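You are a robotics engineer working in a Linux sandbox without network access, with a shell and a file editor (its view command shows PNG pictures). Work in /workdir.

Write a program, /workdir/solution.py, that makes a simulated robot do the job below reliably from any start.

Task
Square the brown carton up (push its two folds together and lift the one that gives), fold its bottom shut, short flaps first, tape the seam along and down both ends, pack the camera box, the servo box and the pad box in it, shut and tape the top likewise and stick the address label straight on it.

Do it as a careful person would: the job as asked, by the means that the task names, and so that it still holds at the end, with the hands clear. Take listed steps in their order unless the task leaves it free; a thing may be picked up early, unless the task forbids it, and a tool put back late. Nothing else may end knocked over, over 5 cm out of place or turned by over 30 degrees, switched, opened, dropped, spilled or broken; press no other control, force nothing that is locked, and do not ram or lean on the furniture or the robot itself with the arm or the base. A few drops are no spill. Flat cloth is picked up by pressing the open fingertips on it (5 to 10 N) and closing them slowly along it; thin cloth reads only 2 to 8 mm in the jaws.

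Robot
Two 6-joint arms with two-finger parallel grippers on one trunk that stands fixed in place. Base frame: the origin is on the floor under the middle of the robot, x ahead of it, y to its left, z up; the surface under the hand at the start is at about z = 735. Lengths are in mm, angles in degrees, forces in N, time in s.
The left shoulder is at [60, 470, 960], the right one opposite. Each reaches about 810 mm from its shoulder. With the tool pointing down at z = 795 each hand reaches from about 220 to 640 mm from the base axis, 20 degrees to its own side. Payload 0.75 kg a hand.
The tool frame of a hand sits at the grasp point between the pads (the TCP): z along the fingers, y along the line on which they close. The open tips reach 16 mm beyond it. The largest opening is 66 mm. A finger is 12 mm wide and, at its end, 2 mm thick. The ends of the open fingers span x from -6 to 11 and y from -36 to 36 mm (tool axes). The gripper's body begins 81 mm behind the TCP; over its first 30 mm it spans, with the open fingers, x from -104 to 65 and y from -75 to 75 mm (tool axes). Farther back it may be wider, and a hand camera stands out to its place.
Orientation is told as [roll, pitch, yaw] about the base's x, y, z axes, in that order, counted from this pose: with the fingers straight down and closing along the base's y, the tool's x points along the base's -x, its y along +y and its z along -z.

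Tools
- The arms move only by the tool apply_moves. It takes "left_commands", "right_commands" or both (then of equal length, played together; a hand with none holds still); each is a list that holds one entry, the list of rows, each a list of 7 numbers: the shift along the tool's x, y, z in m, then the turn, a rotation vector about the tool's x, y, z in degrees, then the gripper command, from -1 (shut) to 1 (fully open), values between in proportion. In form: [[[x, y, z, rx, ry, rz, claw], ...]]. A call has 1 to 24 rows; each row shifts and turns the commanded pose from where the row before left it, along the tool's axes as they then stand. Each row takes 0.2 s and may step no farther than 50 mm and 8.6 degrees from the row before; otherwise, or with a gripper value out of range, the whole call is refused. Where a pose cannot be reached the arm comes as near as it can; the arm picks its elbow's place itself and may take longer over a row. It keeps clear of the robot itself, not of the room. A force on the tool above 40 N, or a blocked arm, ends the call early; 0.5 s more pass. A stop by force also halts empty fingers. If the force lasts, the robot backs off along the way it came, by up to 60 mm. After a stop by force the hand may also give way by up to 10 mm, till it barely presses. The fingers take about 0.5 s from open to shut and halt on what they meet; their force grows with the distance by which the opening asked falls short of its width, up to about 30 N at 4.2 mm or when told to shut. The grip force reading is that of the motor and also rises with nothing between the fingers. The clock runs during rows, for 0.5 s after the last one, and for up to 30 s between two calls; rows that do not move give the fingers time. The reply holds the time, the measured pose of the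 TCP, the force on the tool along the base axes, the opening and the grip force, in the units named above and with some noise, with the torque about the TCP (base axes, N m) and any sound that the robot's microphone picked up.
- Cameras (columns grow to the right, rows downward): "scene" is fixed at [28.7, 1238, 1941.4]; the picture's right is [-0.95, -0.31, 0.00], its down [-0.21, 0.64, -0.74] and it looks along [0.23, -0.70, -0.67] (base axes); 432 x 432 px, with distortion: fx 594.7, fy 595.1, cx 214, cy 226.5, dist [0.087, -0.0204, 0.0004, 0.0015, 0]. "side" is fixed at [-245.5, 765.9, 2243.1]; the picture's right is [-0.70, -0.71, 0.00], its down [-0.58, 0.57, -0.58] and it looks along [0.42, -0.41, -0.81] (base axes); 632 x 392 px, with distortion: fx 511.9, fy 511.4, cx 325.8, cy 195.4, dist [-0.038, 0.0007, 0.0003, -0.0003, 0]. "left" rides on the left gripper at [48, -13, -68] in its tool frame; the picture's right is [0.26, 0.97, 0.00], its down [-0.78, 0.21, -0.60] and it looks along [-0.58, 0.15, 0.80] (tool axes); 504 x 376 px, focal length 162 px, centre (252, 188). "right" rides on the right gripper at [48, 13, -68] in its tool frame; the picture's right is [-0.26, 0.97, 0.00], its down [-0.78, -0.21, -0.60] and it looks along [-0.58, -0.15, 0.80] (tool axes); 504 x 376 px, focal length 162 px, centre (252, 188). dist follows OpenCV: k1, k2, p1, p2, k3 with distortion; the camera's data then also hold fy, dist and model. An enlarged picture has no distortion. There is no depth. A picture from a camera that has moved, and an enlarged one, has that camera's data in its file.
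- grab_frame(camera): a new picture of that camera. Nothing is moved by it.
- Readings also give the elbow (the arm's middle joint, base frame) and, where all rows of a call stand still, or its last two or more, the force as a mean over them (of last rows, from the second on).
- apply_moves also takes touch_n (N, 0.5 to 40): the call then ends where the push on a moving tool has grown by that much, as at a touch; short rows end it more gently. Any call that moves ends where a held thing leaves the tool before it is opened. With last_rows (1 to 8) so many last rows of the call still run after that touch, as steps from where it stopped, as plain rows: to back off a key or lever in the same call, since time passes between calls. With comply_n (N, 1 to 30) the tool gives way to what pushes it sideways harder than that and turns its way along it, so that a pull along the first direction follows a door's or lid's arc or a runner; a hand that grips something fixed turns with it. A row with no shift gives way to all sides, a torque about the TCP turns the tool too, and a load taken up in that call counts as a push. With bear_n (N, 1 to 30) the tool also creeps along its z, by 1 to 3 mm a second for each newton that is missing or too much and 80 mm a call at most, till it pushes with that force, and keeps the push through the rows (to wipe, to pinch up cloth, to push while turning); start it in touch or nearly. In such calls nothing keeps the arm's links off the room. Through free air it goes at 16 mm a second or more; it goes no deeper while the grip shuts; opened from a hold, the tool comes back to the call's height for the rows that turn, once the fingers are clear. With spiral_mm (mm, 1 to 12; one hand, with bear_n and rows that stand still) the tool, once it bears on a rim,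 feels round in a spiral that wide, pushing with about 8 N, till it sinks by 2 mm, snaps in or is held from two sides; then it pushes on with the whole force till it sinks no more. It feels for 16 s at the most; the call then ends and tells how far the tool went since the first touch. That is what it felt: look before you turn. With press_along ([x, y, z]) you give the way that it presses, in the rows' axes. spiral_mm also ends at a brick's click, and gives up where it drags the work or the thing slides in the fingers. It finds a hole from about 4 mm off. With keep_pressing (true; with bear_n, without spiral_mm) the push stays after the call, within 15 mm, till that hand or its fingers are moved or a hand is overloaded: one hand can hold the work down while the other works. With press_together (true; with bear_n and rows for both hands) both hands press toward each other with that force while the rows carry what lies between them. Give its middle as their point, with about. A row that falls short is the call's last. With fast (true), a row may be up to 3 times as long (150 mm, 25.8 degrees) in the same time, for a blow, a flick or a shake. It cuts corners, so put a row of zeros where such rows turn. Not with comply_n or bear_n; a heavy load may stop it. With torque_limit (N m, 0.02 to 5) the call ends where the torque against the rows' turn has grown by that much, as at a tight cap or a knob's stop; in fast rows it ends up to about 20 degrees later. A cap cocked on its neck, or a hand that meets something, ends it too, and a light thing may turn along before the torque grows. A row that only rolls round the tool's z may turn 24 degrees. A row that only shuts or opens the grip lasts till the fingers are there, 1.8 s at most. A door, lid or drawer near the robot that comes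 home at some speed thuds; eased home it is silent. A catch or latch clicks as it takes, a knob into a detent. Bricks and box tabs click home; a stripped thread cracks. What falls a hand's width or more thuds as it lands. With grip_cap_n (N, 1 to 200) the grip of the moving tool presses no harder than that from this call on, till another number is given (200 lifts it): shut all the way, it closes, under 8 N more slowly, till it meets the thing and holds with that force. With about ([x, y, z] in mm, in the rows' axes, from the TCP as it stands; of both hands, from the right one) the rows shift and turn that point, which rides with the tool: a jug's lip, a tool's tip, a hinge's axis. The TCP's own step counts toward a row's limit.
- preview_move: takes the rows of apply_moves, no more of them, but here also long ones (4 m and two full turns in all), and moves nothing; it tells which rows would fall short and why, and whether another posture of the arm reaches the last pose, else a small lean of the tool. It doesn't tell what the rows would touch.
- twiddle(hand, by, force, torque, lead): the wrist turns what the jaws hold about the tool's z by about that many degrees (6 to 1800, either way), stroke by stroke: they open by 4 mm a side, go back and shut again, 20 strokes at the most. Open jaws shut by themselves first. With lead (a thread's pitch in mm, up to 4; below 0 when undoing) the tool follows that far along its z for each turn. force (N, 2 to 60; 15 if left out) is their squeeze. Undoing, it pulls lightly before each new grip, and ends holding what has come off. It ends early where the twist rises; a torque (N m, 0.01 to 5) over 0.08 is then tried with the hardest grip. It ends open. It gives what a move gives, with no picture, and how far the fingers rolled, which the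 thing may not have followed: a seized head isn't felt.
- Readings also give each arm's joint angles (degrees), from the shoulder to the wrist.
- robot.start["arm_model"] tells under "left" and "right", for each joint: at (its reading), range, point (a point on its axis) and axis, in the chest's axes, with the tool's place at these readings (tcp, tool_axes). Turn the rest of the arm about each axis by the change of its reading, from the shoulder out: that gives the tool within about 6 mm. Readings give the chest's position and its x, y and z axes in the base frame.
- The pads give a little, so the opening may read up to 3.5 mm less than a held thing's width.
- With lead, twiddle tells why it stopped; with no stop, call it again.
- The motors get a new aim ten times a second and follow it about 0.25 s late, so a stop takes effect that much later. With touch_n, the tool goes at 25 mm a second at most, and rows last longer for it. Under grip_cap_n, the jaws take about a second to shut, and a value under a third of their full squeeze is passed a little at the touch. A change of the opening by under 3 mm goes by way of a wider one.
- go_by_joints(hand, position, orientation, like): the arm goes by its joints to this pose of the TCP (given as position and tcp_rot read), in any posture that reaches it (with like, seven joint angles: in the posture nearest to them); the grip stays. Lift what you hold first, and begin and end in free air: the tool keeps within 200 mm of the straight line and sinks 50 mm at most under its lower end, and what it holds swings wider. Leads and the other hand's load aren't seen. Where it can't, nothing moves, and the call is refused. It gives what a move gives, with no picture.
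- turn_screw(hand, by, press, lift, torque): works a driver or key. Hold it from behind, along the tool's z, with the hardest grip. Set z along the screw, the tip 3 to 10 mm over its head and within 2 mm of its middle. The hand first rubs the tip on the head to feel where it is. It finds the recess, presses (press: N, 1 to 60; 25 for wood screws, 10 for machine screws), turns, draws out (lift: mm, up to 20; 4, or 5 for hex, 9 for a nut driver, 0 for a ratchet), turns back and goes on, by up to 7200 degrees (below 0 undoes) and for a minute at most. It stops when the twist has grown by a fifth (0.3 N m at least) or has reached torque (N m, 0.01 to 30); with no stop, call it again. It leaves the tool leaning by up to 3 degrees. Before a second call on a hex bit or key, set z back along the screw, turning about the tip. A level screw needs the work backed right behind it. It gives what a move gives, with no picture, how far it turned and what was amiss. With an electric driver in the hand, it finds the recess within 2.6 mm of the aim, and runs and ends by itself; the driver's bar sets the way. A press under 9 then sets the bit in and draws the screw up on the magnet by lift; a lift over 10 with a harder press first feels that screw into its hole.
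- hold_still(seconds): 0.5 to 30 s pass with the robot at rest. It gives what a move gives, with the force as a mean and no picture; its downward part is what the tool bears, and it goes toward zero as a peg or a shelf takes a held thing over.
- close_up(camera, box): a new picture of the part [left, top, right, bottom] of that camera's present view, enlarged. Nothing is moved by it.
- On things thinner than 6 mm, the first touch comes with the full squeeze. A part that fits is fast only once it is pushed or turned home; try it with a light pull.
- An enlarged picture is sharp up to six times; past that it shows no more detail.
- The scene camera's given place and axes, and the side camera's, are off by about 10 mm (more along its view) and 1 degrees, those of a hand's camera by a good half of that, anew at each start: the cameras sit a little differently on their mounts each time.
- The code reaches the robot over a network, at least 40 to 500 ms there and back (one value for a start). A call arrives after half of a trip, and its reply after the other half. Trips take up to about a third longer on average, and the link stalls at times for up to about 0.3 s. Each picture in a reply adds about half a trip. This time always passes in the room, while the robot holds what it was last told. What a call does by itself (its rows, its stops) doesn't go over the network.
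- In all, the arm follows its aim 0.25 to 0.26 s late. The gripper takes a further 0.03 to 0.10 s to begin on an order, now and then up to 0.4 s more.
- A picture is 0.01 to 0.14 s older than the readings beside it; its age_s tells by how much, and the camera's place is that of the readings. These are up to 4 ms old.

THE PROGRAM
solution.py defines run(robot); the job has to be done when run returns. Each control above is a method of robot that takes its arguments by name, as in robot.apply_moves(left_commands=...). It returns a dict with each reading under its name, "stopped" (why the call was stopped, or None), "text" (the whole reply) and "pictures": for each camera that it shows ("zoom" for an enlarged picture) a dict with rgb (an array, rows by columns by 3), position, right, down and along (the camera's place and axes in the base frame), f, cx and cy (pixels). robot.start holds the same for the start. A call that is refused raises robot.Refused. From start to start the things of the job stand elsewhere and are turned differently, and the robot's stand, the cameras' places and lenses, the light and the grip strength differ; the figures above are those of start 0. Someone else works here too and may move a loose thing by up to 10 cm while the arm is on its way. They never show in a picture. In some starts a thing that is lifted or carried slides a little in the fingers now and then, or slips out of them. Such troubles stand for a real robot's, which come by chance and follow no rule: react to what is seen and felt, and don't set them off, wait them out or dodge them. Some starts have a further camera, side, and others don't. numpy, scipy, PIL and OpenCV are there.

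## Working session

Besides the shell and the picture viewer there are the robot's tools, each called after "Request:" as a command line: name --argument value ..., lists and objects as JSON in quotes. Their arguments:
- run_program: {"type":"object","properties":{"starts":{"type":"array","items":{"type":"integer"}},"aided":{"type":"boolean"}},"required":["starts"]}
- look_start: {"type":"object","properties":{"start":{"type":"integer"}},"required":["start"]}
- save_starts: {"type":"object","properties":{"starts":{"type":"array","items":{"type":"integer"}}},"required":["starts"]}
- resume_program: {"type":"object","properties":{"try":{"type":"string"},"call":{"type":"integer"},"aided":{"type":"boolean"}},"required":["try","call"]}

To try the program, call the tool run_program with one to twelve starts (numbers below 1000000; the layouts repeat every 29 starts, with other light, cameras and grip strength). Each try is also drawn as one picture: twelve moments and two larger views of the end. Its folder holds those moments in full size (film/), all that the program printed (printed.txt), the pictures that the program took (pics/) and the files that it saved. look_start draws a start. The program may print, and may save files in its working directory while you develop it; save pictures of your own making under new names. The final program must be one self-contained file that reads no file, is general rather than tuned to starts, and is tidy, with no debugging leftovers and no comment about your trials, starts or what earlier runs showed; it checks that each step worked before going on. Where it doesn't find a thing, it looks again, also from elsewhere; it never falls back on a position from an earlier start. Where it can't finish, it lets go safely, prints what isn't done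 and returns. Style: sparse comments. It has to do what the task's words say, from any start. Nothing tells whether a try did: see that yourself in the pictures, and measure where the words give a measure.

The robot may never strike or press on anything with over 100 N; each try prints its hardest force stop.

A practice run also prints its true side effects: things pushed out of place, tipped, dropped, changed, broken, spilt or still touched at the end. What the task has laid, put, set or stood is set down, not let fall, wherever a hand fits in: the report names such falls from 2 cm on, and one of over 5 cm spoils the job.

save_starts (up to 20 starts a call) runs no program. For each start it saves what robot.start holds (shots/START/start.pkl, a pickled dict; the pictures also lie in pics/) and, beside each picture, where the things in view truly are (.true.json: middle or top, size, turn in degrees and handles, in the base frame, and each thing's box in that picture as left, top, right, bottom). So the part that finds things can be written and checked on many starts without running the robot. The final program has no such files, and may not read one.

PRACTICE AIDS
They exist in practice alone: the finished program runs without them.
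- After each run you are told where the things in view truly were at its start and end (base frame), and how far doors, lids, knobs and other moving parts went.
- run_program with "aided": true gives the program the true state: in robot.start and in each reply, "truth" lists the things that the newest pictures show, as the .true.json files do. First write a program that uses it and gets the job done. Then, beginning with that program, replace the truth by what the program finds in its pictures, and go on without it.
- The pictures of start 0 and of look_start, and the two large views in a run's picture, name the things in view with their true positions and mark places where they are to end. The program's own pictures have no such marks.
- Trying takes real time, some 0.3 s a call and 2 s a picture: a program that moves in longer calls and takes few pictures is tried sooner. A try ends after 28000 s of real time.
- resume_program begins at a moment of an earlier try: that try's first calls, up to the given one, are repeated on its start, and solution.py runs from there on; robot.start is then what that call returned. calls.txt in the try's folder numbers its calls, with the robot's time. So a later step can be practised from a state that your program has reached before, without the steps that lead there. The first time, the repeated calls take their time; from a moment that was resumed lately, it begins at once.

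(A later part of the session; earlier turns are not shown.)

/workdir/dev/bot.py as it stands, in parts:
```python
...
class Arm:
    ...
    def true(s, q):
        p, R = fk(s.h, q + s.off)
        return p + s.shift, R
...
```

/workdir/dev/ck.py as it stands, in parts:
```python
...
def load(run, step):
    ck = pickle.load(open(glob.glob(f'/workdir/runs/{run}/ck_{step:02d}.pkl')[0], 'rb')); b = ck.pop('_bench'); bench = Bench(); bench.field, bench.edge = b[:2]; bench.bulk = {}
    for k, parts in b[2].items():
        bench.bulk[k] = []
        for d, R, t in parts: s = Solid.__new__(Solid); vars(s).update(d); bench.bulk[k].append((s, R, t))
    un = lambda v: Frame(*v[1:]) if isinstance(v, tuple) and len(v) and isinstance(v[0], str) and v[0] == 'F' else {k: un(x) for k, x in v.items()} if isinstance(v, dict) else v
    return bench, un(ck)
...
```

```bash
cd /workdir; W=250 dev/L 103_start15 3 3 a | head -130
```

```text
## 103_start15/log.txt
===== 3 square the carton, call 124, 134s, cpu 9
   plan_flat  (432 132 -80.4)
   plan_box servo box (322 387 66.3)
   plan_box pad box (497 362 129.3)
   plan_box camera box (589 289 96.0)
  . 125 138s a  l [ 330  320 1040] e[-2.   0.1  0.9] r0.3 F[3 0 0] o0.0   
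  . 126 140s g  l [412 265 806] e[0.8 0.  0.8] r0.2 F[-4  2  1] o0.0   
  . 127 142s a  r [ 330 -320 1040] e[-2.1 -0.3  1.1] r0.3 F[2 0 0] o0.0   
  . 128 143s g  r [ 481 -155  808] e[-0.7 -0.1 -0.7] r0.1 F[-4 -3  2] o0.0   
     fit [432.6 132.  -80.4] [59 79 52]
   find carton (433 132 -80.4) TRUE [434.0, 132.0, 737.0] -80.0 tilt 0 lW=2
  . 132 145s a  l [412 265 761] e[-0.5  0.2 -1. ] r0.4 F[-2  1  1] o0.0 r [ 481 -155  763] e[-1.1  0.2 -0.7] r0.1 F[-4 -3  2] o0.0   
  . 133 150s a  l [416 241 751] e[3.3 6.9 0.3] r0.8 F[-6 12  6] o0.0 r [ 474 -115  806] e[ 10.7 -14.3   1.8] r1.4 F[  1 -10  -1] o0.0   
     fit [437.6 130.  -80.   21.5] [ 0 16 24 13]
  . 138 154s a  l [412 265 806] e[-1.2  1.2  0.7] r0.3 F[ 0  0 -4] o0.0 r [ 481 -155  808] e[-0.9 -2.1  0.8] r0.2 F[-1  0 -3] o0.0   
  . 139 156s g  l [ 330  320 1040] e[-0.1  0.1 -0. ] r0.1 F[ 4 -1  1] o0.0   
  . 140 158s a  l [ 330  320 1040] e[-1.   0.2  0.1] r0.3 F[ 3 -1 -1] o65.3   
  . 141 159s g  r [ 330 -320 1040] e[ 0.1 -0.3  1.1] r0.4 F[4 1 1] o0.0   
  . 142 161s a  r [ 330 -320 1040] e[-2.  -0.4  1.1] r0.3 F[2 1 0] o65.4   
     fit [434.7 132.4 -79.8] [89 86 70]
   find carton (435 132 -79.8) TRUE [436.0, 133.0, 737.0] -80.0 tilt 0 lW=2
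   plan_flat  (435 132 -79.8)
   plan_box servo box (322 387 66.3)
   plan_box pad box (497 362 129.3)
   plan_box camera box (589 289 96.0)
  . 146 164s a  l [ 330  320 1040] e[-1.7  0.1  0.3] r0.3 F[3 0 0] o0.1   
  . 147 166s g  l [413 265 806] e[0.9 0.6 0.9] r0.2 F[-3  2  1] o0.1   
  . 148 168s a  r [ 330 -320 1040] e[-2.6 -0.4  1.6] r0.5 F[1 0 0] o0.0   
  . 149 170s g  r [ 486 -154  808] e[-0.8 -0.  -1. ] r0.2 F[-4 -2  2] o0.0   
     fit [435.7 132.  -79.8] [61 80 58]
   find carton (436 132 -79.8) TRUE [436.0, 133.0, 737.0] -80.0 tilt 0 lW=2
  . 153 172s a  l [413 265 761] e[-1.  -0.3  0.5] r0.2 F[0 0 2] o0.1 r [ 486 -154  763] e[-0.6  0.9 -1.6] r0.3 F[-5 -3  2] o0.0   
  . 154 177s a  l [418 241 751] e[ 2.7  6.6 -2.2] r0.3 F[-5 10  4] o0.1 r [ 479 -115  806] e[ 10.1 -15.3  -0.3] r1.4 F[  2 -10  -2] o0.0   
     fit [438.6 128.5 -79.4  20.8] [ 3 14 26 14]
  . 159 180s a  l [413 265 806] e[ 0.3  1.4 -0.6] r0.5 F[ 0  0 -2] o0.1 r [ 486 -154  808] e[-1.7 -1.7  0.5] r0.2 F[ 0  1 -2] o0.0   
  . 160 182s g  l [ 330  320 1040] e[-0.2 -0.3 -0.2] r0.2 F[4 0 1] o0.1   
  . 161 184s a  l [ 330  320 1040] e[-0.8  0.2  0.3] r0.2 F[ 3 -2  0] o65.8   
  . 162 186s g  r [ 330 -320 1040] e[-0.2  0.3  1. ] r0.3 F[4 1 1] o0.0   
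  . 163 188s a  r [ 330 -320 1040] e[-1.3 -0.2  1. ] r0.4 F[3 1 0] o66.0   
     fit [434.4 130.7 -80.1] [89 87 66]
   find carton (434 131 -80.1) TRUE [436.0, 131.0, 737.0] -80.0 tilt 0 lW=2
   plan_flat  (434 131 -80.1)
   plan_box servo box (322 387 66.3)
   plan_box pad box (497 362 129.3)
   plan_box camera box (589 289 96.0)
  . 167 190s a  l [ 330  320 1040] e[-1.8  0.4  0.2] r0.3 F[ 4 -1  0] o0.1   
  . 168 192s g  l [414 264 806] e[1. 0. 1.] r0.3 F[-4  2  1] o0.1   
  . 169 194s a  r [ 330 -320 1040] e[-2.6 -0.5  1.3] r0.4 F[ 0  1 -1] o0.1   
  . 170 196s g  r [ 484 -156  808] e[-0.4 -0.5 -1.1] r0.3 F[-5 -3  0] o0.1   
     fit [435.  130.7 -80.1] [59 80 55]
   find carton (435 131 -80.1) TRUE [436.0, 131.0, 737.0] -80.0 tilt 0 lW=2
  . 174 198s a  l [414 264 761] e[-2.5 -0.6 -0.6] r0.3 F[-3  1  2] o0.1 r [ 484 -156  763] e[-0.2  1.1 -1.9] r0.3 F[-4 -2  2] o0.1   
  . 175 202s a  l [418 239 751] e[5.1 5.6 0.4] r0.6 F[-6 11  6] o0.1 r [ 478 -117  806] e[  9.5 -16.3   1.1] r1.5 F[  1 -10  -1] o0.1   
     fit [440.3 126.1 -80.   21.3] [ 3 11 25 12]
  . 180 206s a  l [414 264 806] e[ 1.5  0.5 -1. ] r0.3 F[ 0 -1 -3] o0.1 r [ 484 -156  808] e[-1.8 -2.7 -0.6] r0.6 F[-1  0 -3] o0.1   
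  . 181 208s g  l [ 330  320 1040] e[ 0.2  0.1 -0.1] r0.3 F[ 4 -2  1] o0.1   
  . 182 210s a  l [ 330  320 1040] e[0.  0.1 0.2] r0.3 F[ 0 -1  0] o65.8   
  . 183 212s g  r [ 330 -320 1040] e[ 0.  -0.3  0.9] r0.3 F[4 0 0] o0.1   
  . 184 214s a  r [ 330 -320 1040] e[-1.  -0.1  1.5] r0.4 F[3 0 0] o65.7   
     fit [436.6 128.9 -80. ] [90 87 71]
   find carton (437 129 -80.0) TRUE [438.0, 130.0, 737.0] -80.0 tilt 0 lW=2
   plan_flat  (430 135 -80.0)
   plan_box servo box (322 387 66.3)
   plan_box pad box (497 362 129.3)
   plan_box camera box (589 289 96.0)
  . 188 217s a  r [ 330 -320 1040] e[-1.7 -0.1  1.1] r0.5 F[4 0 2] o0.0   
  . 189 219s g  r [ 489 -151  806] e[-1.1 -0.2 -1.1] r0.3 F[-5 -3  2] o0.0   
  . 190 221s a  l [ 330  320 1040] e[0.2 0.1 0.6] r0.3 F[-1 -1  0] o0.1   
  . 191 223s g  l [412 268 808] e[ 0.5 -0.1  0.3] r0.4 F[-2  2  2] o0.1   
     fit [436.5 128.8 -80. ] [35 84 50]
   find carton (437 129 -80.0) TRUE [438.0, 130.0, 737.0] -80.0 tilt 0 lW=2
  . 195 224s a  l [412 268 763] e[ 1.2 -0.7  2.2] r0.4 F[-2  1  2] o0.1 r [ 489 -151  761] e[-1.8  0.1 -1.7] r0.4 F[-3 -2  2] o0.0   
  . 196 229s a  l [419 228 806] e[ 3.5 11.7 -3.7] r1.1 F[-3 13 -2] o0.1 r [ 484 -127  751] e[ 5.8 -8.3 -1.8] r0.5 F[ -6 -11   5] o0.0   
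     fit [467.9 -18.2 100.9  19.3] [13 13 46 50]
  . 201 233s a  l [442  99 891] e[19.2  5.5 54.2] r6.6 F[-8 18 30] o0.1 r [ 487 -140  778] e[ 10.8 -14.9   0.4] r1.5 F[ 6 -8 -1] o0.0   
   TROUBLE the left hand is held back ['square:1568', 'pry:1527', 'go:2173']
  . 202 235s a  l [439 118 952] e[ 2.9 -0.   3.6] r0.6 F[ 2  0 -1] o0.1   
  . 203 237s g  l [ 330  320 1040] e[ 0.3  0.3 -0.4] r0.3 F[ 4  0 -1] o0.1 HEARD thud  
  . 204 238s a  l [ 330  320 1040] e[-1.3  1.2 -0.5] r0.5 F[ 5 -1  1] o66.0   
  . 205 240s a  r [ 490 -157  842] e[ 0.9 -2.3  2.1] r0.5 F[ 5  2 -2] o0.0   
  . 206 242s g  r [ 330 -320 1040] e[-0.2 -0.2  0.4] r0.3 F[4 0 1] o0.0   
  . 207 244s a  r [ 330 -320 1040] e[-0.8 -0.8  0.6] r0.2 F[-1  0 -1] o65.8   
     fit [429.5 143.7 -78.   26.3] [84 86 81 50]
     fit [429.5 143.7 -78.   26.3] [84 86 81 50]
     fit [429.5 143.6 -78.   26.3] [84 86 81 50]
     fit [433.1 140.7 -77.9  79.2] [15 13 37 16]
     fit [433.5 143.9 -78.3 127.1] [ 5 18 19 18]
   lying (430 144 -78.0) 26.3 TRUE [431.0, 142.0, 737.0] -78.0 tilt 0 lW=26
  . 212 247s a  l [ 330  320 1040] e[-2.3  1.4 -0.6] r0.6 F[ 1 -1  0] o0.1   
  . 213 249s g  l [403 280 801] e[0.9 0.1 1.1] r0.1 F[-3  0  2] o0.1   
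  . 214 250s a  r [ 330 -320 1040] e[-0.7 -0.8  0.9] r0.2 F[0 0 0] o39.8   
  . 215 252s g  r [ 488 -134  834] e[-0.9  0.2 -0.8] r0.5 F[-4 -2  2] o39.8   
     fit [429.  142.4 -78.1] [25 53 74 52]
   come_to (430 144 -78.0) [429.  142.4 -78.1] [0.25, 0.53, 0.75, 0.52]
  . 220 254s a  l [403 280 759] e[ 0.9 -0.6  1.7] r0.2 F[-1  0  2] o0.1 r [ 488 -134  814] e[-0.4  1.  -0.8] r0.2 F[-4 -2  2] o39.8   
  . 221 260s a  l [406 267 754] e[-1.4  8.7 -6.9] r1.5 F[ 0  8 -3] o0.1 r [453  30 890] e[ 10.1 -11.1  -9.1] r1.3 F[ -4 -14  14] o46.9   
  . 222 261s a  l [406 268 754] e[-1.4  8.4 -7. ] r1.5 F[ 0  8 -2] o0.1 r [451  39 891] e[10.  -9.9 -6.8] r1.1 F[ -6 -13  14] o48.6   
  . 223 264s a  l [441 103 917] e[-42.3 225.9 -10.5] r13.0 F[1 0 2] o0.1  STOP stopped in row 10 (right hand): the held thing left the tool; the commanded pose is now the measured one 
   TROUBLE stopped in row 10 (right hand): the held thing left the tool; the commanded pose is now the measured one ['square:1570', 'bend_past_square:1550', 'go:2173']
  . 224 266s a  l [395 346 970] e[ 2.4  0.  -1.3] r0.8 F[ 0  0 -3] o0.1   
  . 225 267s g  l [ 330  320 1040] e[ 0.2 -0.1  0.1] r0.4 F[4 0 1] o0.1   
  . 226 268s a  l [ 330  320 1040] e[-2.1 -1.1  0.5] r0.5 F[4 0 1] o66.0   
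  . 227 270s a  r [451  16 925] e[ 3.4 -3.2 18.1] r1.5 F[ 1  1 -2] o35.8   
  . 228 272s g  r [ 330 -320 1040] e[-0.1  0.1  1.4] r0.4 F[4 1 0] o35.8   
  . 229 274s a  r [ 330 -320 1040] e[-1.2 -0.   1.4] r0.4 F[2 0 0] o66.2   
     fit [412.4 236.7 -78.2  22.7] [ 9 24  9 11]
     fit [413.9 220.7 -77.1  20.8] [ 7 10  9  6]
     fit [429.2 168.9 -76.2  47.2] [ 5 19  7  6]
     fit [434.2 166.1 -74.2  71.6] [ 5 18  5 14]
     fit [434.4 139.8 -76.2 150.3] [26 10 21 10]
  . 234 276s g  l [ 300  440 1020] e[-0.   0.  -0.6] r0.2 F[4 0 1] o66.0   
  . 235 278s g  r [ 300 -440 1020] e[-0.1 -0.   0.3] r0.1 F[ 3 -1  2] o66.2   
     fit [419.8 261.5 -84.1  27.8] [14  0 27 25]
     fit [413.5 259.1 -83.3   9.6] [15  0 25 10]
     fit [413.1 276.9 -87.   30.5] [14  0 21  6]
     fit [417.  249.4 -79.3 102.2] [19  0 25  9]
     fit [415.7 252.8 -83.5 139. ] [ 0  0 25 11]
   TROUBLE in locate_lying the carton is not as it should be
  . 240 281s a  l [ 300  440 1020] e[0.2 0.1 0.2] r0.3 F[3 0 0] o0.0   
  . 241 283s g  l [403 280 801] e[ 1.3 -0.2  1.2] r0.4 F[-3  2  3] o0.0   
  . 242 285s a  r [ 300 -440 1020] e[-0.6 -0.2  0.2] r0.2 F[1 2 3] o40.0   
  . 243 287s g  r [ 488 -134  834] e[-1.   0.3  0.1] r0.4 F[-4 -2  2] o40.0   
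     fit [433.  152.  -79.2] [ 0 11  9  8]
  . 248 290s g  l [ 330  320 1040] e[-0.1 -0.5 -0. ] r0.3 F[ 3 -1  0] o0.0   
  . 249 292s a  l [ 330  320 1040] e[-1.1  0.4  0.7] r0.3 F[4 0 0] o66.3   
  . 250 294s g  r [ 330 -320 1040] e[-0.7 -0.1  1.2] r0.3 F[4 0 1] o40.0   
  . 251 296s a  r [ 330 -320 1040] e[-1.3 -0.5  0.4] r0.3 F[ 3 -1  0] o66.0   
     fit [420.8 180.  -77.1  13.1] [14  8  9 16]
     fit [420.7 183.1 -76.1   6.2] [20 14 12 15]
```

```bash
cd /workdir; W=250 dev/L 103_start1 3 3 a | grep -v plan_ | head -60; python3 - <<'E'
import json,glob
f=sorted(glob.glob('/workdir/shots/15/pics/*.true.json'))
print(f[:2])
E
```

```text
## 103_start1/log.txt
===== 3 square the carton, call 160, 216s, cpu 9
  . 161 221s a  l [ 330  320 1040] e[-1.9  0.1  0.8] r0.3 F[2 1 0] o0.3   
  . 162 223s g  l [398 379 806] e[ 0.4 -0.5  0.9] r0.5 F[-4  1  1] o0.3   
  . 163 225s a  r [ 330 -320 1040] e[-1.9 -0.1  0.8] r0.4 F[2 0 0] o0.1   
  . 164 227s g  r [390 -47 808] e[-0.1 -0.4 -0.5] r0.3 F[-3 -4  0] o0.1   
     fit [393.3 241.1 -90.5] [68 90 67]
   find carton (393 241 -90.5) TRUE [393.0, 239.0, 737.0] -91.0 tilt 0 lW=2
  . 168 230s a  l [398 379 761] e[-1.  -0.3 -0.1] r0.2 F[-2  0  3] o0.3 r [390 -47 763] e[-0.5  0.9  0.2] r0.3 F[-3 -3  2] o0.1   
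  . 169 235s a  l [397 354 751] e[ 4.3  9.  -0.4] r1.0 F[-4 12  6] o0.3 r [390  -7 806] e[  9.8 -12.4  -5. ] r1.4 F[  0 -11  -1] o0.1   
     fit [395.4 245.1 -89.9  20.2] [34 27 57 62]
  . 174 241s a  l [398 367 778] e[ 2.   1.8 -0.5] r0.5 F[-3  1  0] o0.3 r [392 124 891] e[ 4.9 -1.9  6.8] r0.9 F[-3 -7  4] o0.1   
  . 176 249s a  l [398 377 756] e[-0.8  0.2  0.3] r0.3 F[ 2  0 -3] o0.3 r [390   4 827] e[ 5.1  1.3 17. ] r1.5 F[2 1 2] o0.1   
  . 177 251s a  l [398 379 806] e[-0.1 -0.1  1.9] r0.4 F[ 0  0 -3] o0.3 r [390 -46 827] e[2.6 1.4 0.9] r0.3 F[ 4  4 -2] o0.1   
  . 178 252s g  l [ 330  320 1040] e[0.5 0.7 0. ] r0.2 F[ 4 -1  1] o0.3   
  . 179 255s a  l [ 330  320 1040] e[0.1 0.7 0.3] r0.4 F[0 0 0] o65.9   
  . 180 257s g  r [ 330 -320 1040] e[-0.1  0.2  0.9] r0.2 F[4 0 1] o0.1   
  . 181 259s a  r [ 330 -320 1040] e[-0.9 -0.5  1.1] r0.5 F[ 3 -1 -1] o66.1   
     fit [391.3 248.2 -90.5  42.3] [86 57 75 66]
     fit [391.3 248.1 -90.5  42.3] [86 57 78 66]
     fit [390.1 248.4 -90.5  36.7] [57 25 41 50]
   lying (391 248 -90.5) 42.3 TRUE [392.0, 243.0, 737.0] -91.0 tilt 0 lW=42
  . 186 263s a  l [ 330  320 1040] e[-0.   0.5  0.5] r0.4 F[0 0 0] o0.2   
  . 187 265s g  l [395 387 801] e[0.8 0.9 1.3] r0.2 F[-4  0  2] o0.2   
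  . 188 267s a  r [ 330 -320 1040] e[-1.7 -0.4  1. ] r0.4 F[5 1 0] o40.0   
  . 189 269s g  r [388 -12 875] e[0.3 0.4 0. ] r0.3 F[-2 -4  2] o40.0   
     fit [390.6 248.3 -90.5] [44  6 67 72]
   come_to (391 248 -90.5) [390.6 248.3 -90.5] [0.44, 0.06, 0.68, 0.73]
  . 194 273s a  l [395 387 759] e[ 1.3  0.8 -1.3] r0.2 F[-3  0  2] o0.2 r [388 -12 855] e[-0.4  0.9  1.5] r0.3 F[-1 -2  2] o40.0   
  . 195 279s a  l [395 373 753] e[2.  7.7 0.7] r1.3 F[-3  8  3] o0.2 r [389 113 888] e[ 5.2 -1.5 -1.7] r0.8 F[-3 -9 15] o30.6   
  . 196 281s a  l [395 374 754] e[ 1.8  6.1 -0.2] r0.9 F[-2  5  1] o0.2 r [390 141 891] e[ 4.1 -0.5 -2. ] r0.7 F[-3 -6 14] o36.9   
  . 197 286s a  l [393 206 917] e[ 1.7 -2.2  1.7] r0.2 F[ 2 -1  2] o0.2   
  . 198 288s a  l [393 206 907] e[-1.7 -0.2 -2.9] r0.5 F[-3  2 14] o0.2   
  . 199 289s a  r [390 141 891] e[ 3.8  0.1 -1.6] r0.6 F[ 1 -3  3] o36.5   
  . 200 291s a  r [390 141 891] e[ 1.2  1.3 -1.9] r0.1 F[2 2 1] o66.2   
  . 201 293s a  r [389  92 941] e[0.2 0.1 1.4] r0.2 F[ 4  6 -1] o66.2   
  . 202 297s a  l [394 305 865] e[-0.9  1.2 -2.9] r0.5 F[ 2 -1  3] o0.2   
  . 204 310s a  l [394 227 917] e[-1.6  0.3  0.6] r0.2 F[-4  2  0] o0.2   
  . 205 311s a  l [394 227 975] e[-1.4 -0.4 -0.1] r0.2 F[ 0  1 -3] o0.2   
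  . 206 312s g  l [ 330  320 1040] e[ 0.5 -0.2  0.3] r0.3 F[4 0 1] o0.2   
  . 207 314s a  l [ 330  320 1040] e[-1.   0.4  0.5] r0.2 F[2 0 0] o66.0   
  . 208 317s g  r [ 330 -320 1040] e[0.1 0.5 1.1] r0.2 F[4 1 0] o66.2   
     fit [397.2 251.4 -89.3  92.2] [81 80 91 58]
     fit [397.2 251.5 -89.3  92.2] [81 80 89 58]
     fit [397.2 251.4 -89.3  92.2] [81 80 89 58]
     fit [394.7 259.  -88.6  41.2] [26 50 18 28]
   lying (397 251 -89.3) 92.2 TRUE [398.0, 247.0, 737.0] -90.0 tilt 0 lW=92
['/workdir/shots/15/pics/000_left.true.json', '/workdir/shots/15/pics/000_right.true.json']
```

```bash
cd /workdir; grep -H "in_hand .* box" runs/09[0-9]_*/log.txt runs/10*/log.txt | sed 's,runs/,,; s,/log.txt:,,' | cut -c1-200
```

```text
093_start10   in_hand camera box sag 177.9 [ 0.7  0.  24. ] force 32.9 [[0.91], [0.91], [0.91], [0.91], [0.41], [0.39]]
093_start10   in_hand servo box sag -168.3 [-2.2  0.  22.7] force 33.3 [[0.77], [0.77], [0.62], [0.54], [0.52], [0.58]]
093_start10   in_hand pad box sag 170.0 [ 5.2  0.  23.5] force 32.7 [[0.98], [0.98], [0.98], [0.94], [0.79], [0.48]]
093_start6   in_hand camera box sag 178.1 [-0.8  0.  23.7] force 32.9 [[0.91], [0.91], [0.91], [0.91], [0.43], [0.36]]
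093_start6   in_hand servo box sag -169.1 [-2.8  0.  23.1] force 33.1 [[0.68], [0.7], [0.68], [0.65], [0.65], [0.47]]
093_start6   in_hand pad box sag 169.6 [ 3.8  0.  22.1] force 33.0 [[0.87], [0.89], [0.87], [0.83], [0.65], [0.38]]
093_start8   in_hand camera box sag -179.7 [-0.4  0.  21.5] force 33.0 [[0.84], [0.83], [0.83], [0.84], [0.39], [0.43]]
093_start8   in_hand servo box sag -168.5 [-5.7  0.  21.9] force 32.9 [[0.88], [0.88], [0.78], [0.9], [0.67], [0.59]]
093_start8   in_hand pad box sag 168.7 [-0.2  0.  16. ] force 32.4 [[0.98], [0.98], [0.61], [0.81], [0.76], [0.55]]
093_start9   in_hand camera box sag -179.8 [ 0.8  0.  19.6] force 32.7 [[0.95], [0.95], [0.95], [0.95], [0.93], [0.27]]
093_start9   in_hand servo box sag -168.8 [-2.6  0.  23.5] force 32.7 [[0.88], [0.9], [0.88], [0.9], [0.79], [0.35]]
093_start9   in_hand pad box sag 170.3 [ 2.3  0.  19.3] force 33.3 [[0.93], [0.94], [0.93], [0.93], [0.69], [0.48]]
103_start1   in_hand camera box sag 180.0 [ 0.  0. 18.] force 33.7 [[0.9], [0.9], [0.9], [0.9], [0.73], [0.36]]
103_start1   in_hand servo box sag -168.2 [-5.6  0.  21.1] force 32.9 [[0.9], [0.85], [0.74], [0.88], [0.65], [0.53]]
103_start1   in_hand pad box sag 170.1 [ 3.8  0.  18. ] force 33.1 [[0.94], [0.94], [0.94], [0.89], [0.71], [0.64]]
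103_start12   in_hand camera box sag 180.0 [ 0.  0. 18.] force 33.0 [[0.91], [0.89], [0.89], [0.89], [0.91], [0.31]]
103_start12   in_hand pad box sag 169.7 [ 3.7  0.  14.8] force 32.8 [[0.85], [0.85], [0.85], [0.83], [0.69], [0.38]]
103_start13   in_hand camera box sag 180.0 [ 0.  0. 18.] force 20.5 [[0.89], [0.9], [0.89], [0.9], [0.8], [0.3]]
103_start13   in_hand servo box sag -172.1 [-2.   0.  20.3] force 20.2 [[0.79], [0.79], [0.85], [0.65], [0.62], [0.38]]
103_start13   in_hand pad box sag 170.0 [ 3.   0.  16.7] force 20.0 [[0.91], [0.91], [0.91], [0.83], [0.81], [0.71]]
103_start5   in_hand camera box sag 180.0 [ 0.  0. 18.] force 22.3 [[0.82], [0.82], [0.82], [0.82], [0.61], [0.38]]
103_start5   in_hand servo box sag 8.1 [-6.2  0.  35.3] force 22.1 [[0.45], [0.58], [0.25], [0.73], [0.4], [0.25]]
103_start5   in_hand pad box sag 170.0 [ 3.   0.  16.7] force 21.5 [[0.81], [0.8], [0.8], [0.74], [0.76], [0.64]]
```

```bash
cd /workdir; for s in 5 15; do for f in runs/09[35]_*/log.txt runs/103*/log.txt; do echo -n "$f $s: "; awk -v s=$s '/^===== [0-9]/{on=($2==s)} on' $f | grep "locate" | tail -1 | cut -c1-170; echo; done; done | grep locate | sed 's,runs/,,;s,/log.txt,,'; W=250 dev/L 103_start1 5 5 a | grep -v "^     fit" | head -40
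```

```text
093_start10 5:    locate (377 22 -87.5) [-1.1 86.7 -1.5 85.6] TRUE (376 18 -88) z861 lB=86 lW=88 rB=86
093_start5 5:    locate (380 5 -90.5) [-0.  84.9 -0.6 86.2] TRUE (382 2 -90) z861 lB=85 lW=89 rB=86
093_start6 5:    locate (433 -6 -88.3) [-0.8 83.   0.3 88.3] TRUE (432 -4 -87) z861 lB=86 lW=89 rB=86
093_start8 5:    locate (433 -21 -87.5) [-0.9 86.7 -1.4 87.1] TRUE (427 -20 -87) z861 lB=86 lW=88 rB=86
093_start9 5:    locate (433 48 -84.6) [-0.8 82.6 -1.8 86.3] TRUE (424 48 -84) z861 lB=86 lW=88 rB=86
103_start1 5:    locate (381 23 -87.3) [-0.2 83.6 -2.2 84.9] TRUE (380 19 -88) z861 lB=86 lW=88 rB=86
103_start12 5:    locate (382 5 -88.9) [-1.3 86.3 -1.3 88.4] TRUE (375 7 -88) z861 lB=86 lW=88 rB=86
103_start13 5:    locate (380 2 -88.1) [-0.9 86.9  0.6 90.5] TRUE (379 -2 -88) z861 lB=85 lW=89 rB=86
103_start5 5:    locate (382 -0 -88.2) [-0.2 85.6 -0.5 86.3] TRUE (384 -2 -88) z861 lB=85 lW=89 rB=86
103_start9 5:    locate (431 43 -87.8) [-0.9 83.2 -0.6 86.7] TRUE (423 43 -87) z861 lB=86 lW=89 rB=86
093_start10 15:    locate (371 -2 -35.3) [-48.4  85.7 -45.8  84.2] TRUE (369 -5 -35) z787 bB=90 bT=-48 fB=90 fT=-49 lB=90 lT=87 lW=89 rB=90 rT=85
093_start6 15:    locate (406 -28 -40.0) [-48.9  84.9 -46.7  86.5] TRUE (405 -26 -39) z787 bB=90 bT=-48 fB=90 fT=-50 lB=90 lT=87 lW=88 rT=86
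093_start8 15:    locate (412 -33 -42.1) [-49.4  82.4 -46.   87.2] TRUE (408 -34 -42) z787 bB=90 bT=-48 fB=90 fT=-49 lB=90 lT=87 lW=89 rT=85
093_start9 15:    locate (385 33 -39.1) [-47.8  14.9 -43.7  86.1] TRUE (378 34 -38) z787 bB=90 bT=-45 fB=90 fT=-49 lB=90 lT=14 lW=89 rB=90 rT=82
103_start1 15:    locate (375 -2 -35.8) [-47.7  86.1 -45.   83.6] TRUE (373 -5 -36) z787 bB=90 bT=-47 fB=90 fT=-49 lB=90 lT=87 lW=89 rB=90 rT=86
103_start12 15:    locate (376 -17 -38.4) [-48.5  84.6 -44.3  87.2] TRUE (369 -15 -37) z787 bB=90 bT=-47 fB=90 fT=-48 lB=90 lT=84 lW=88 rT=82
103_start13 15:    locate (374 -16 -37.5) [-48.6  85.5 -46.9  87.8] TRUE (373 -20 -37) z787 bB=90 bT=-49 fB=90 fT=-50 lB=90 lT=87 lW=89 rT=85
103_start5 15:    locate (380 -20 -37.7) [-48.6  83.7 -45.2  86.1] TRUE (383 -23 -38) z787 bB=90 bT=-47 fB=90 fT=-49 lB=90 lT=87 lW=89 rT=85
## 103_start1/log.txt
===== 5 fold the short bottom flaps, call 239, 357s, cpu 12
  . 240 362s a  l [ 330  320 1040] e[-0.   1.2 -0.7] r0.5 F[3 0 1] o0.3   
  . 241 363s g  l [ 375  183 1018] e[-0.1 -0.1 -0.2] r0.4 F[-4  2  0] o0.3   
  . 242 365s a  r [ 330 -320 1040] e[-1.7 -0.6  0.7] r0.3 F[ 2  0 -1] o0.1   
  . 243 367s g  r [ 388 -136 1018] e[-0.3 -0.4 -0.1] r0.2 F[-4 -3  0] o0.1   
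   come_to (379 23 -87.8) [379.5  22.5 -87.8] [0.78, 0.56, 0.96, 0.53]
  . 248 372s a  l [377 147 915] e[ 0.7  1.  -0.7] r0.2 F[-4  3  0] o0.3 r [ 387 -124  978] e[-2.4  0.5 -0.4] r0.4 F[1 1 1] o0.1   
  . 249 375s a  r [385 -58 924] e[ 4.  -0.5 14.4] r2.1 F[ 3  0 14] o0.1   
  . 250 378s a  l [376 171 983] e[-0.1  0.1 -0.7] r0.3 F[ 0  0 -2] o0.3 r [ 387 -124  993] e[0.1 0.8 0.5] r0.3 F[4 3 0] o0.1   
  . 251 380s a  l [376 171 978] e[-0.2 -0.   0.3] r0.3 F[0 0 2] o0.3 r [ 387 -100  915] e[-0.3 -0.2 -0.6] r0.2 F[-4 -4 -1] o0.1   
  . 252 384s a  l [379 106 924] e[ 1.7 -3.3  9.2] r1.2 F[ 2 -2  9] o0.3   
  . 253 386s a  l [376 171 993] e[ 0.9 -0.6 -0.2] r0.4 F[ 3 -4 -1] o0.3 r [ 387 -124  983] e[-0.6 -0.5  0.5] r0.5 F[-1  0 -3] o0.1   
  . 254 389s a  l [379 106 924] e[-0.5 -5.2  6.6] r1.1 F[ 1 -2  8] o0.3 r [385 -58 924] e[-0.4  3.8  5.6] r1.5 F[ 3  2 10] o0.1   
  . 255 392s a  l [378 127 882] e[ -0.3 -13.8  15. ] r2.7 F[  3 -12  16] o0.3 r [386 -79 882] e[-1.3  8.5 11. ] r2.1 F[ 6 12  5] o0.1   
  . 257 403s a  l [ 378  119 1019] e[-0.3  1.2  0.8] r0.1 F[ 0  0 -2] o0.3 r [ 385  -71 1019] e[-0.2 -1.9  0. ] r0.5 F[ 0  0 -2] o0.1   
  . 258 405s g  l [ 330  320 1040] e[0.5 0.1 0. ] r0.3 F[4 0 0] o0.3   
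  . 259 407s a  l [ 330  320 1040] e[0.5 0.5 0.1] r0.3 F[ 3 -1 -1] o65.9   
  . 260 409s g  r [ 330 -320 1040] e[0.5 0.6 0.8] r0.2 F[4 0 2] o0.1   
  . 261 412s a  r [ 330 -320 1040] e[ 0.2 -0.8  0.4] r0.4 F[3 0 1] o66.0   
   locate (381 23 -87.3) [-0.2 83.6 -2.2 84.9] TRUE (380 19 -88) z861 lB=86 lW=88 rB=86
```

```bash
cd /workdir; ls shots; python3 - <<'E'
import json,glob
for s in sorted(int(p.split('/')[-1]) for p in glob.glob('/workdir/shots/*')):
    T={}
    for f in glob.glob(f'/workdir/shots/{s}/pics/*.true.json'):
        d=json.load(open(f))
        for t in (d if isinstance(d,list) else d.get('things',d)): T[t['name']]=t
    print(s,{k:(T[k]['centre'][:2],T[k]['yaw']) for k in T if k in('address label','red tape gun','brown carton')}, [k for k in T if 'label' in k or 'feed' in k])
E
W=330 dev/L 103_start5 18 18 a | grep -v "^     fit" | head -30
```

```text
0
1
10
11
12
13
14
15
16
17
18
2
3
4
5
6
7
8
9
0 {'brown carton': ([361.0, 96.0], -94.0), 'address label': ([498.0, -450.0], -100.0), 'red tape gun': ([433.0, -275.0], -5.0)} ['address label']
1 {'brown carton': ([412.0, 195.0], -110.0), 'address label': ([415.0, -287.0], -89.0), 'red tape gun': ([511.0, -131.0], 5.0)} ['address label']
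2 {'brown carton': ([371.0, 203.0], -53.0), 'address label': ([504.0, -429.0], -64.0), 'red tape gun': ([476.0, -205.0], 7.0)} ['address label']
3 {'brown carton': ([396.0, 57.0], -76.0), 'address label': ([378.0, -461.0], -71.0), 'red tape gun': ([482.0, -271.0], 4.0)} ['address label']
4 {'brown carton': ([535.0, 175.0], -90.0), 'address label': ([503.0, -335.0], -90.0), 'red tape gun': ([544.0, -186.0], 2.0)} ['address label']
5 {'brown carton': ([352.0, 107.0], -62.0), 'address label': ([333.0, -451.0], -81.0)} ['address label']
6 {'brown carton': ([535.0, 175.0], -90.0), 'address label': ([503.0, -335.0], -90.0)} ['address label']
7 {'address label': ([406.0, -410.0], -87.0), 'red tape gun': ([507.0, -238.0], 8.0)} ['address label']
8 {'brown carton': ([458.0, 158.0], -71.0), 'address label': ([492.0, -415.0], -77.0)} ['address label']
9 {'brown carton': ([501.0, 212.0], -89.0), 'address label': ([452.0, -326.0], -78.0), 'red tape gun': ([523.0, -133.0], -10.0)} ['address label']
10 {'address label': ([403.0, -335.0], -90.0), 'red tape gun': ([444.0, -186.0], 2.0)} ['address label']
11 {'brown carton': ([435.0, 125.0], -90.0), 'address label': ([492.0, -417.0], -114.0), 'red tape gun': ([425.0, -206.0], 8.0)} ['address label']
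12 {'brown carton': ([326.0, 100.0], -69.0), 'address label': ([453.0, -420.0], -101.0)} ['address label']
13 {'brown carton': ([485.0, 75.0], -90.0), 'address label': ([453.0, -435.0], -90.0)} ['address label']
14 {'brown carton': ([435.0, 125.0], -90.0), 'address label': ([403.0, -385.0], -90.0), 'red tape gun': ([444.0, -236.0], 2.0)} ['address label']
15 {'brown carton': ([442.0, 54.0], -91.0), 'address label': ([392.0, -458.0], -81.0)} ['address label']
16 {'address label': ([397.0, -483.0], -88.0)} ['address label']
17 {'address label': ([453.0, -485.0], -90.0)} ['address label']
18 {'brown carton': ([366.0, 144.0], -91.0), 'address label': ([407.0, -371.0], -110.0), 'red tape gun': ([514.0, -201.0], 5.0)} ['address label']
## 103_start5/log.txt
===== 18 stick the label on, call 725, 1025s, cpu 31
   locate (383 -19 -38.1) [83.3 90.  85.7 90. ] TRUE (386 -21 -38) z787 bT=90 fB=90 fT=90 lB=90 lT=90 lW=89 rT=90
   label_on None TRUE [333.0, -451.0, 810.0] -81.0 tilt 0
   find label (326 -456 8.7) TRUE [333.0, -451.0, 810.0] -81.0 tilt 0
  . 737 1031s a  r [ 459 -269  967] e[ 1.8 -0.4  2. ] r0.4 F[-3  1 -1] o24.3   
  . 738 1034s g  r [ 498 -631  936] e[-1.1 -0.  -0.6] r0.2 F[ 4 -1 -1] o24.3   
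  . 739 1037s g  r [ 246 -476  892] e[-0.1 -0.1  0.1] r0.3 F[ 2 -2 -3] o24.3   
   find label (329 -453 8.8) TRUE [333.0, -451.0, 810.0] -81.0 tilt 0
  . 743 1039s a  r [ 262 -471  822] e[-12.4  -2.2  54.7] r0.5 F[-1 -1  2] o24.3   REACH right hand out of reach, approached as far as the arm can: row 1 (row 1: the arm would meet the robot's body; short by 8.0 mm and 0.0 degrees)
   TROUBLE the right hand is held back ['stick_label:1990', 'take_label:1953', 'go:2173']
  . 744 1040s a  l [ 329  339 1101] e[ 1.2 -0.1  0.1] r0.3 F[ 1 -1 -1] o65.8   
  . 745 1042s g  l [ 330  320 1040] e[0.3 0.  1.8] r0.4 F[0 2 1] o65.8   
  . 746 1043s a  r [ 256 -489  884] e[-15.8  -1.8  54.7] r0.2 F[ 0  0 -4] o24.3   
  . 747 1046s g  r [ 427 -640  962] e[ 0.7 -0.8  1.3] r0.7 F[-3  1  0] o24.3   
  . 748 1049s g  r [ 330 -320 1040] e[-0.3 -0.   1.3] r0.4 F[ 0  1 -4] o24.3   
  . 749 1050s a  r [ 330 -320 1040] e[-0.4  1.6  3.5] r0.8 F[ 1  1 -2] o65.4   
   locate (383 -18 -38.0) [83.7 90.  85.5 90. ] TRUE (386 -21 -38) z787 bB=90 bT=90 fT=90 lT=90 lW=89 rB=90 rT=90
   locate (383 -18 -38.1) [83.9 90.  85.7 90. ] TRUE (386 -21 -38) z787 bT=90 fT=90 lT=90 lW=89 rT=90
   label_on None TRUE [333.0, -451.0, 810.0] -81.0 tilt 0
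   find label (328 -453 8.8) TRUE [333.0, -451.0, 810.0] -81.0 tilt 0
  . 765 1057s a  r [ 330 -320 1040] e[-0.   1.8  5.2] r1.0 F[ 2  0 -1] o24.5   
  . 766 1060s g  r [ 423 -633  970] e[-0.5 -0.  -0.5] r0.4 F[0 0 3] o24.5   
  . 767 1062s g  r [ 249 -474  892] e[0.  0.1 0.2] r0.2 F[1 1 2] o24.5   
   find label (329 -453 8.8) TRUE [333.0, -451.0, 810.0] -81.0 tilt 0
  . 771 1064s a  r [ 262 -472  822] e[-8.9 -0.6 51. ] r0.1 F[ 0 -1  3] o24.5   REACH right hand out of reach, approached as far as the arm can: row 2 (row 2: the arm would meet the robot's body; short by 25.0 mm and 0.0 degrees)
   TROUBLE the right hand is held back ['stick_label:1990', 'take_label:1953', 'go:2173']
  . 772 1066s a  l [ 329  339 1101] e[ 1.  -0.2  0.3] r0.2 F[ 1 -1 -2] o65.8   
  . 773 1067s g  l [ 330  320 1040] e[0.3 0.  1.3] r0.5 F[0 0 2] o65.8   
  . 774 1069s a  r [ 256 -489  884] e[-11.5   3.3  51. ] r0.6 F[ 0  0 -3] o24.5   
```

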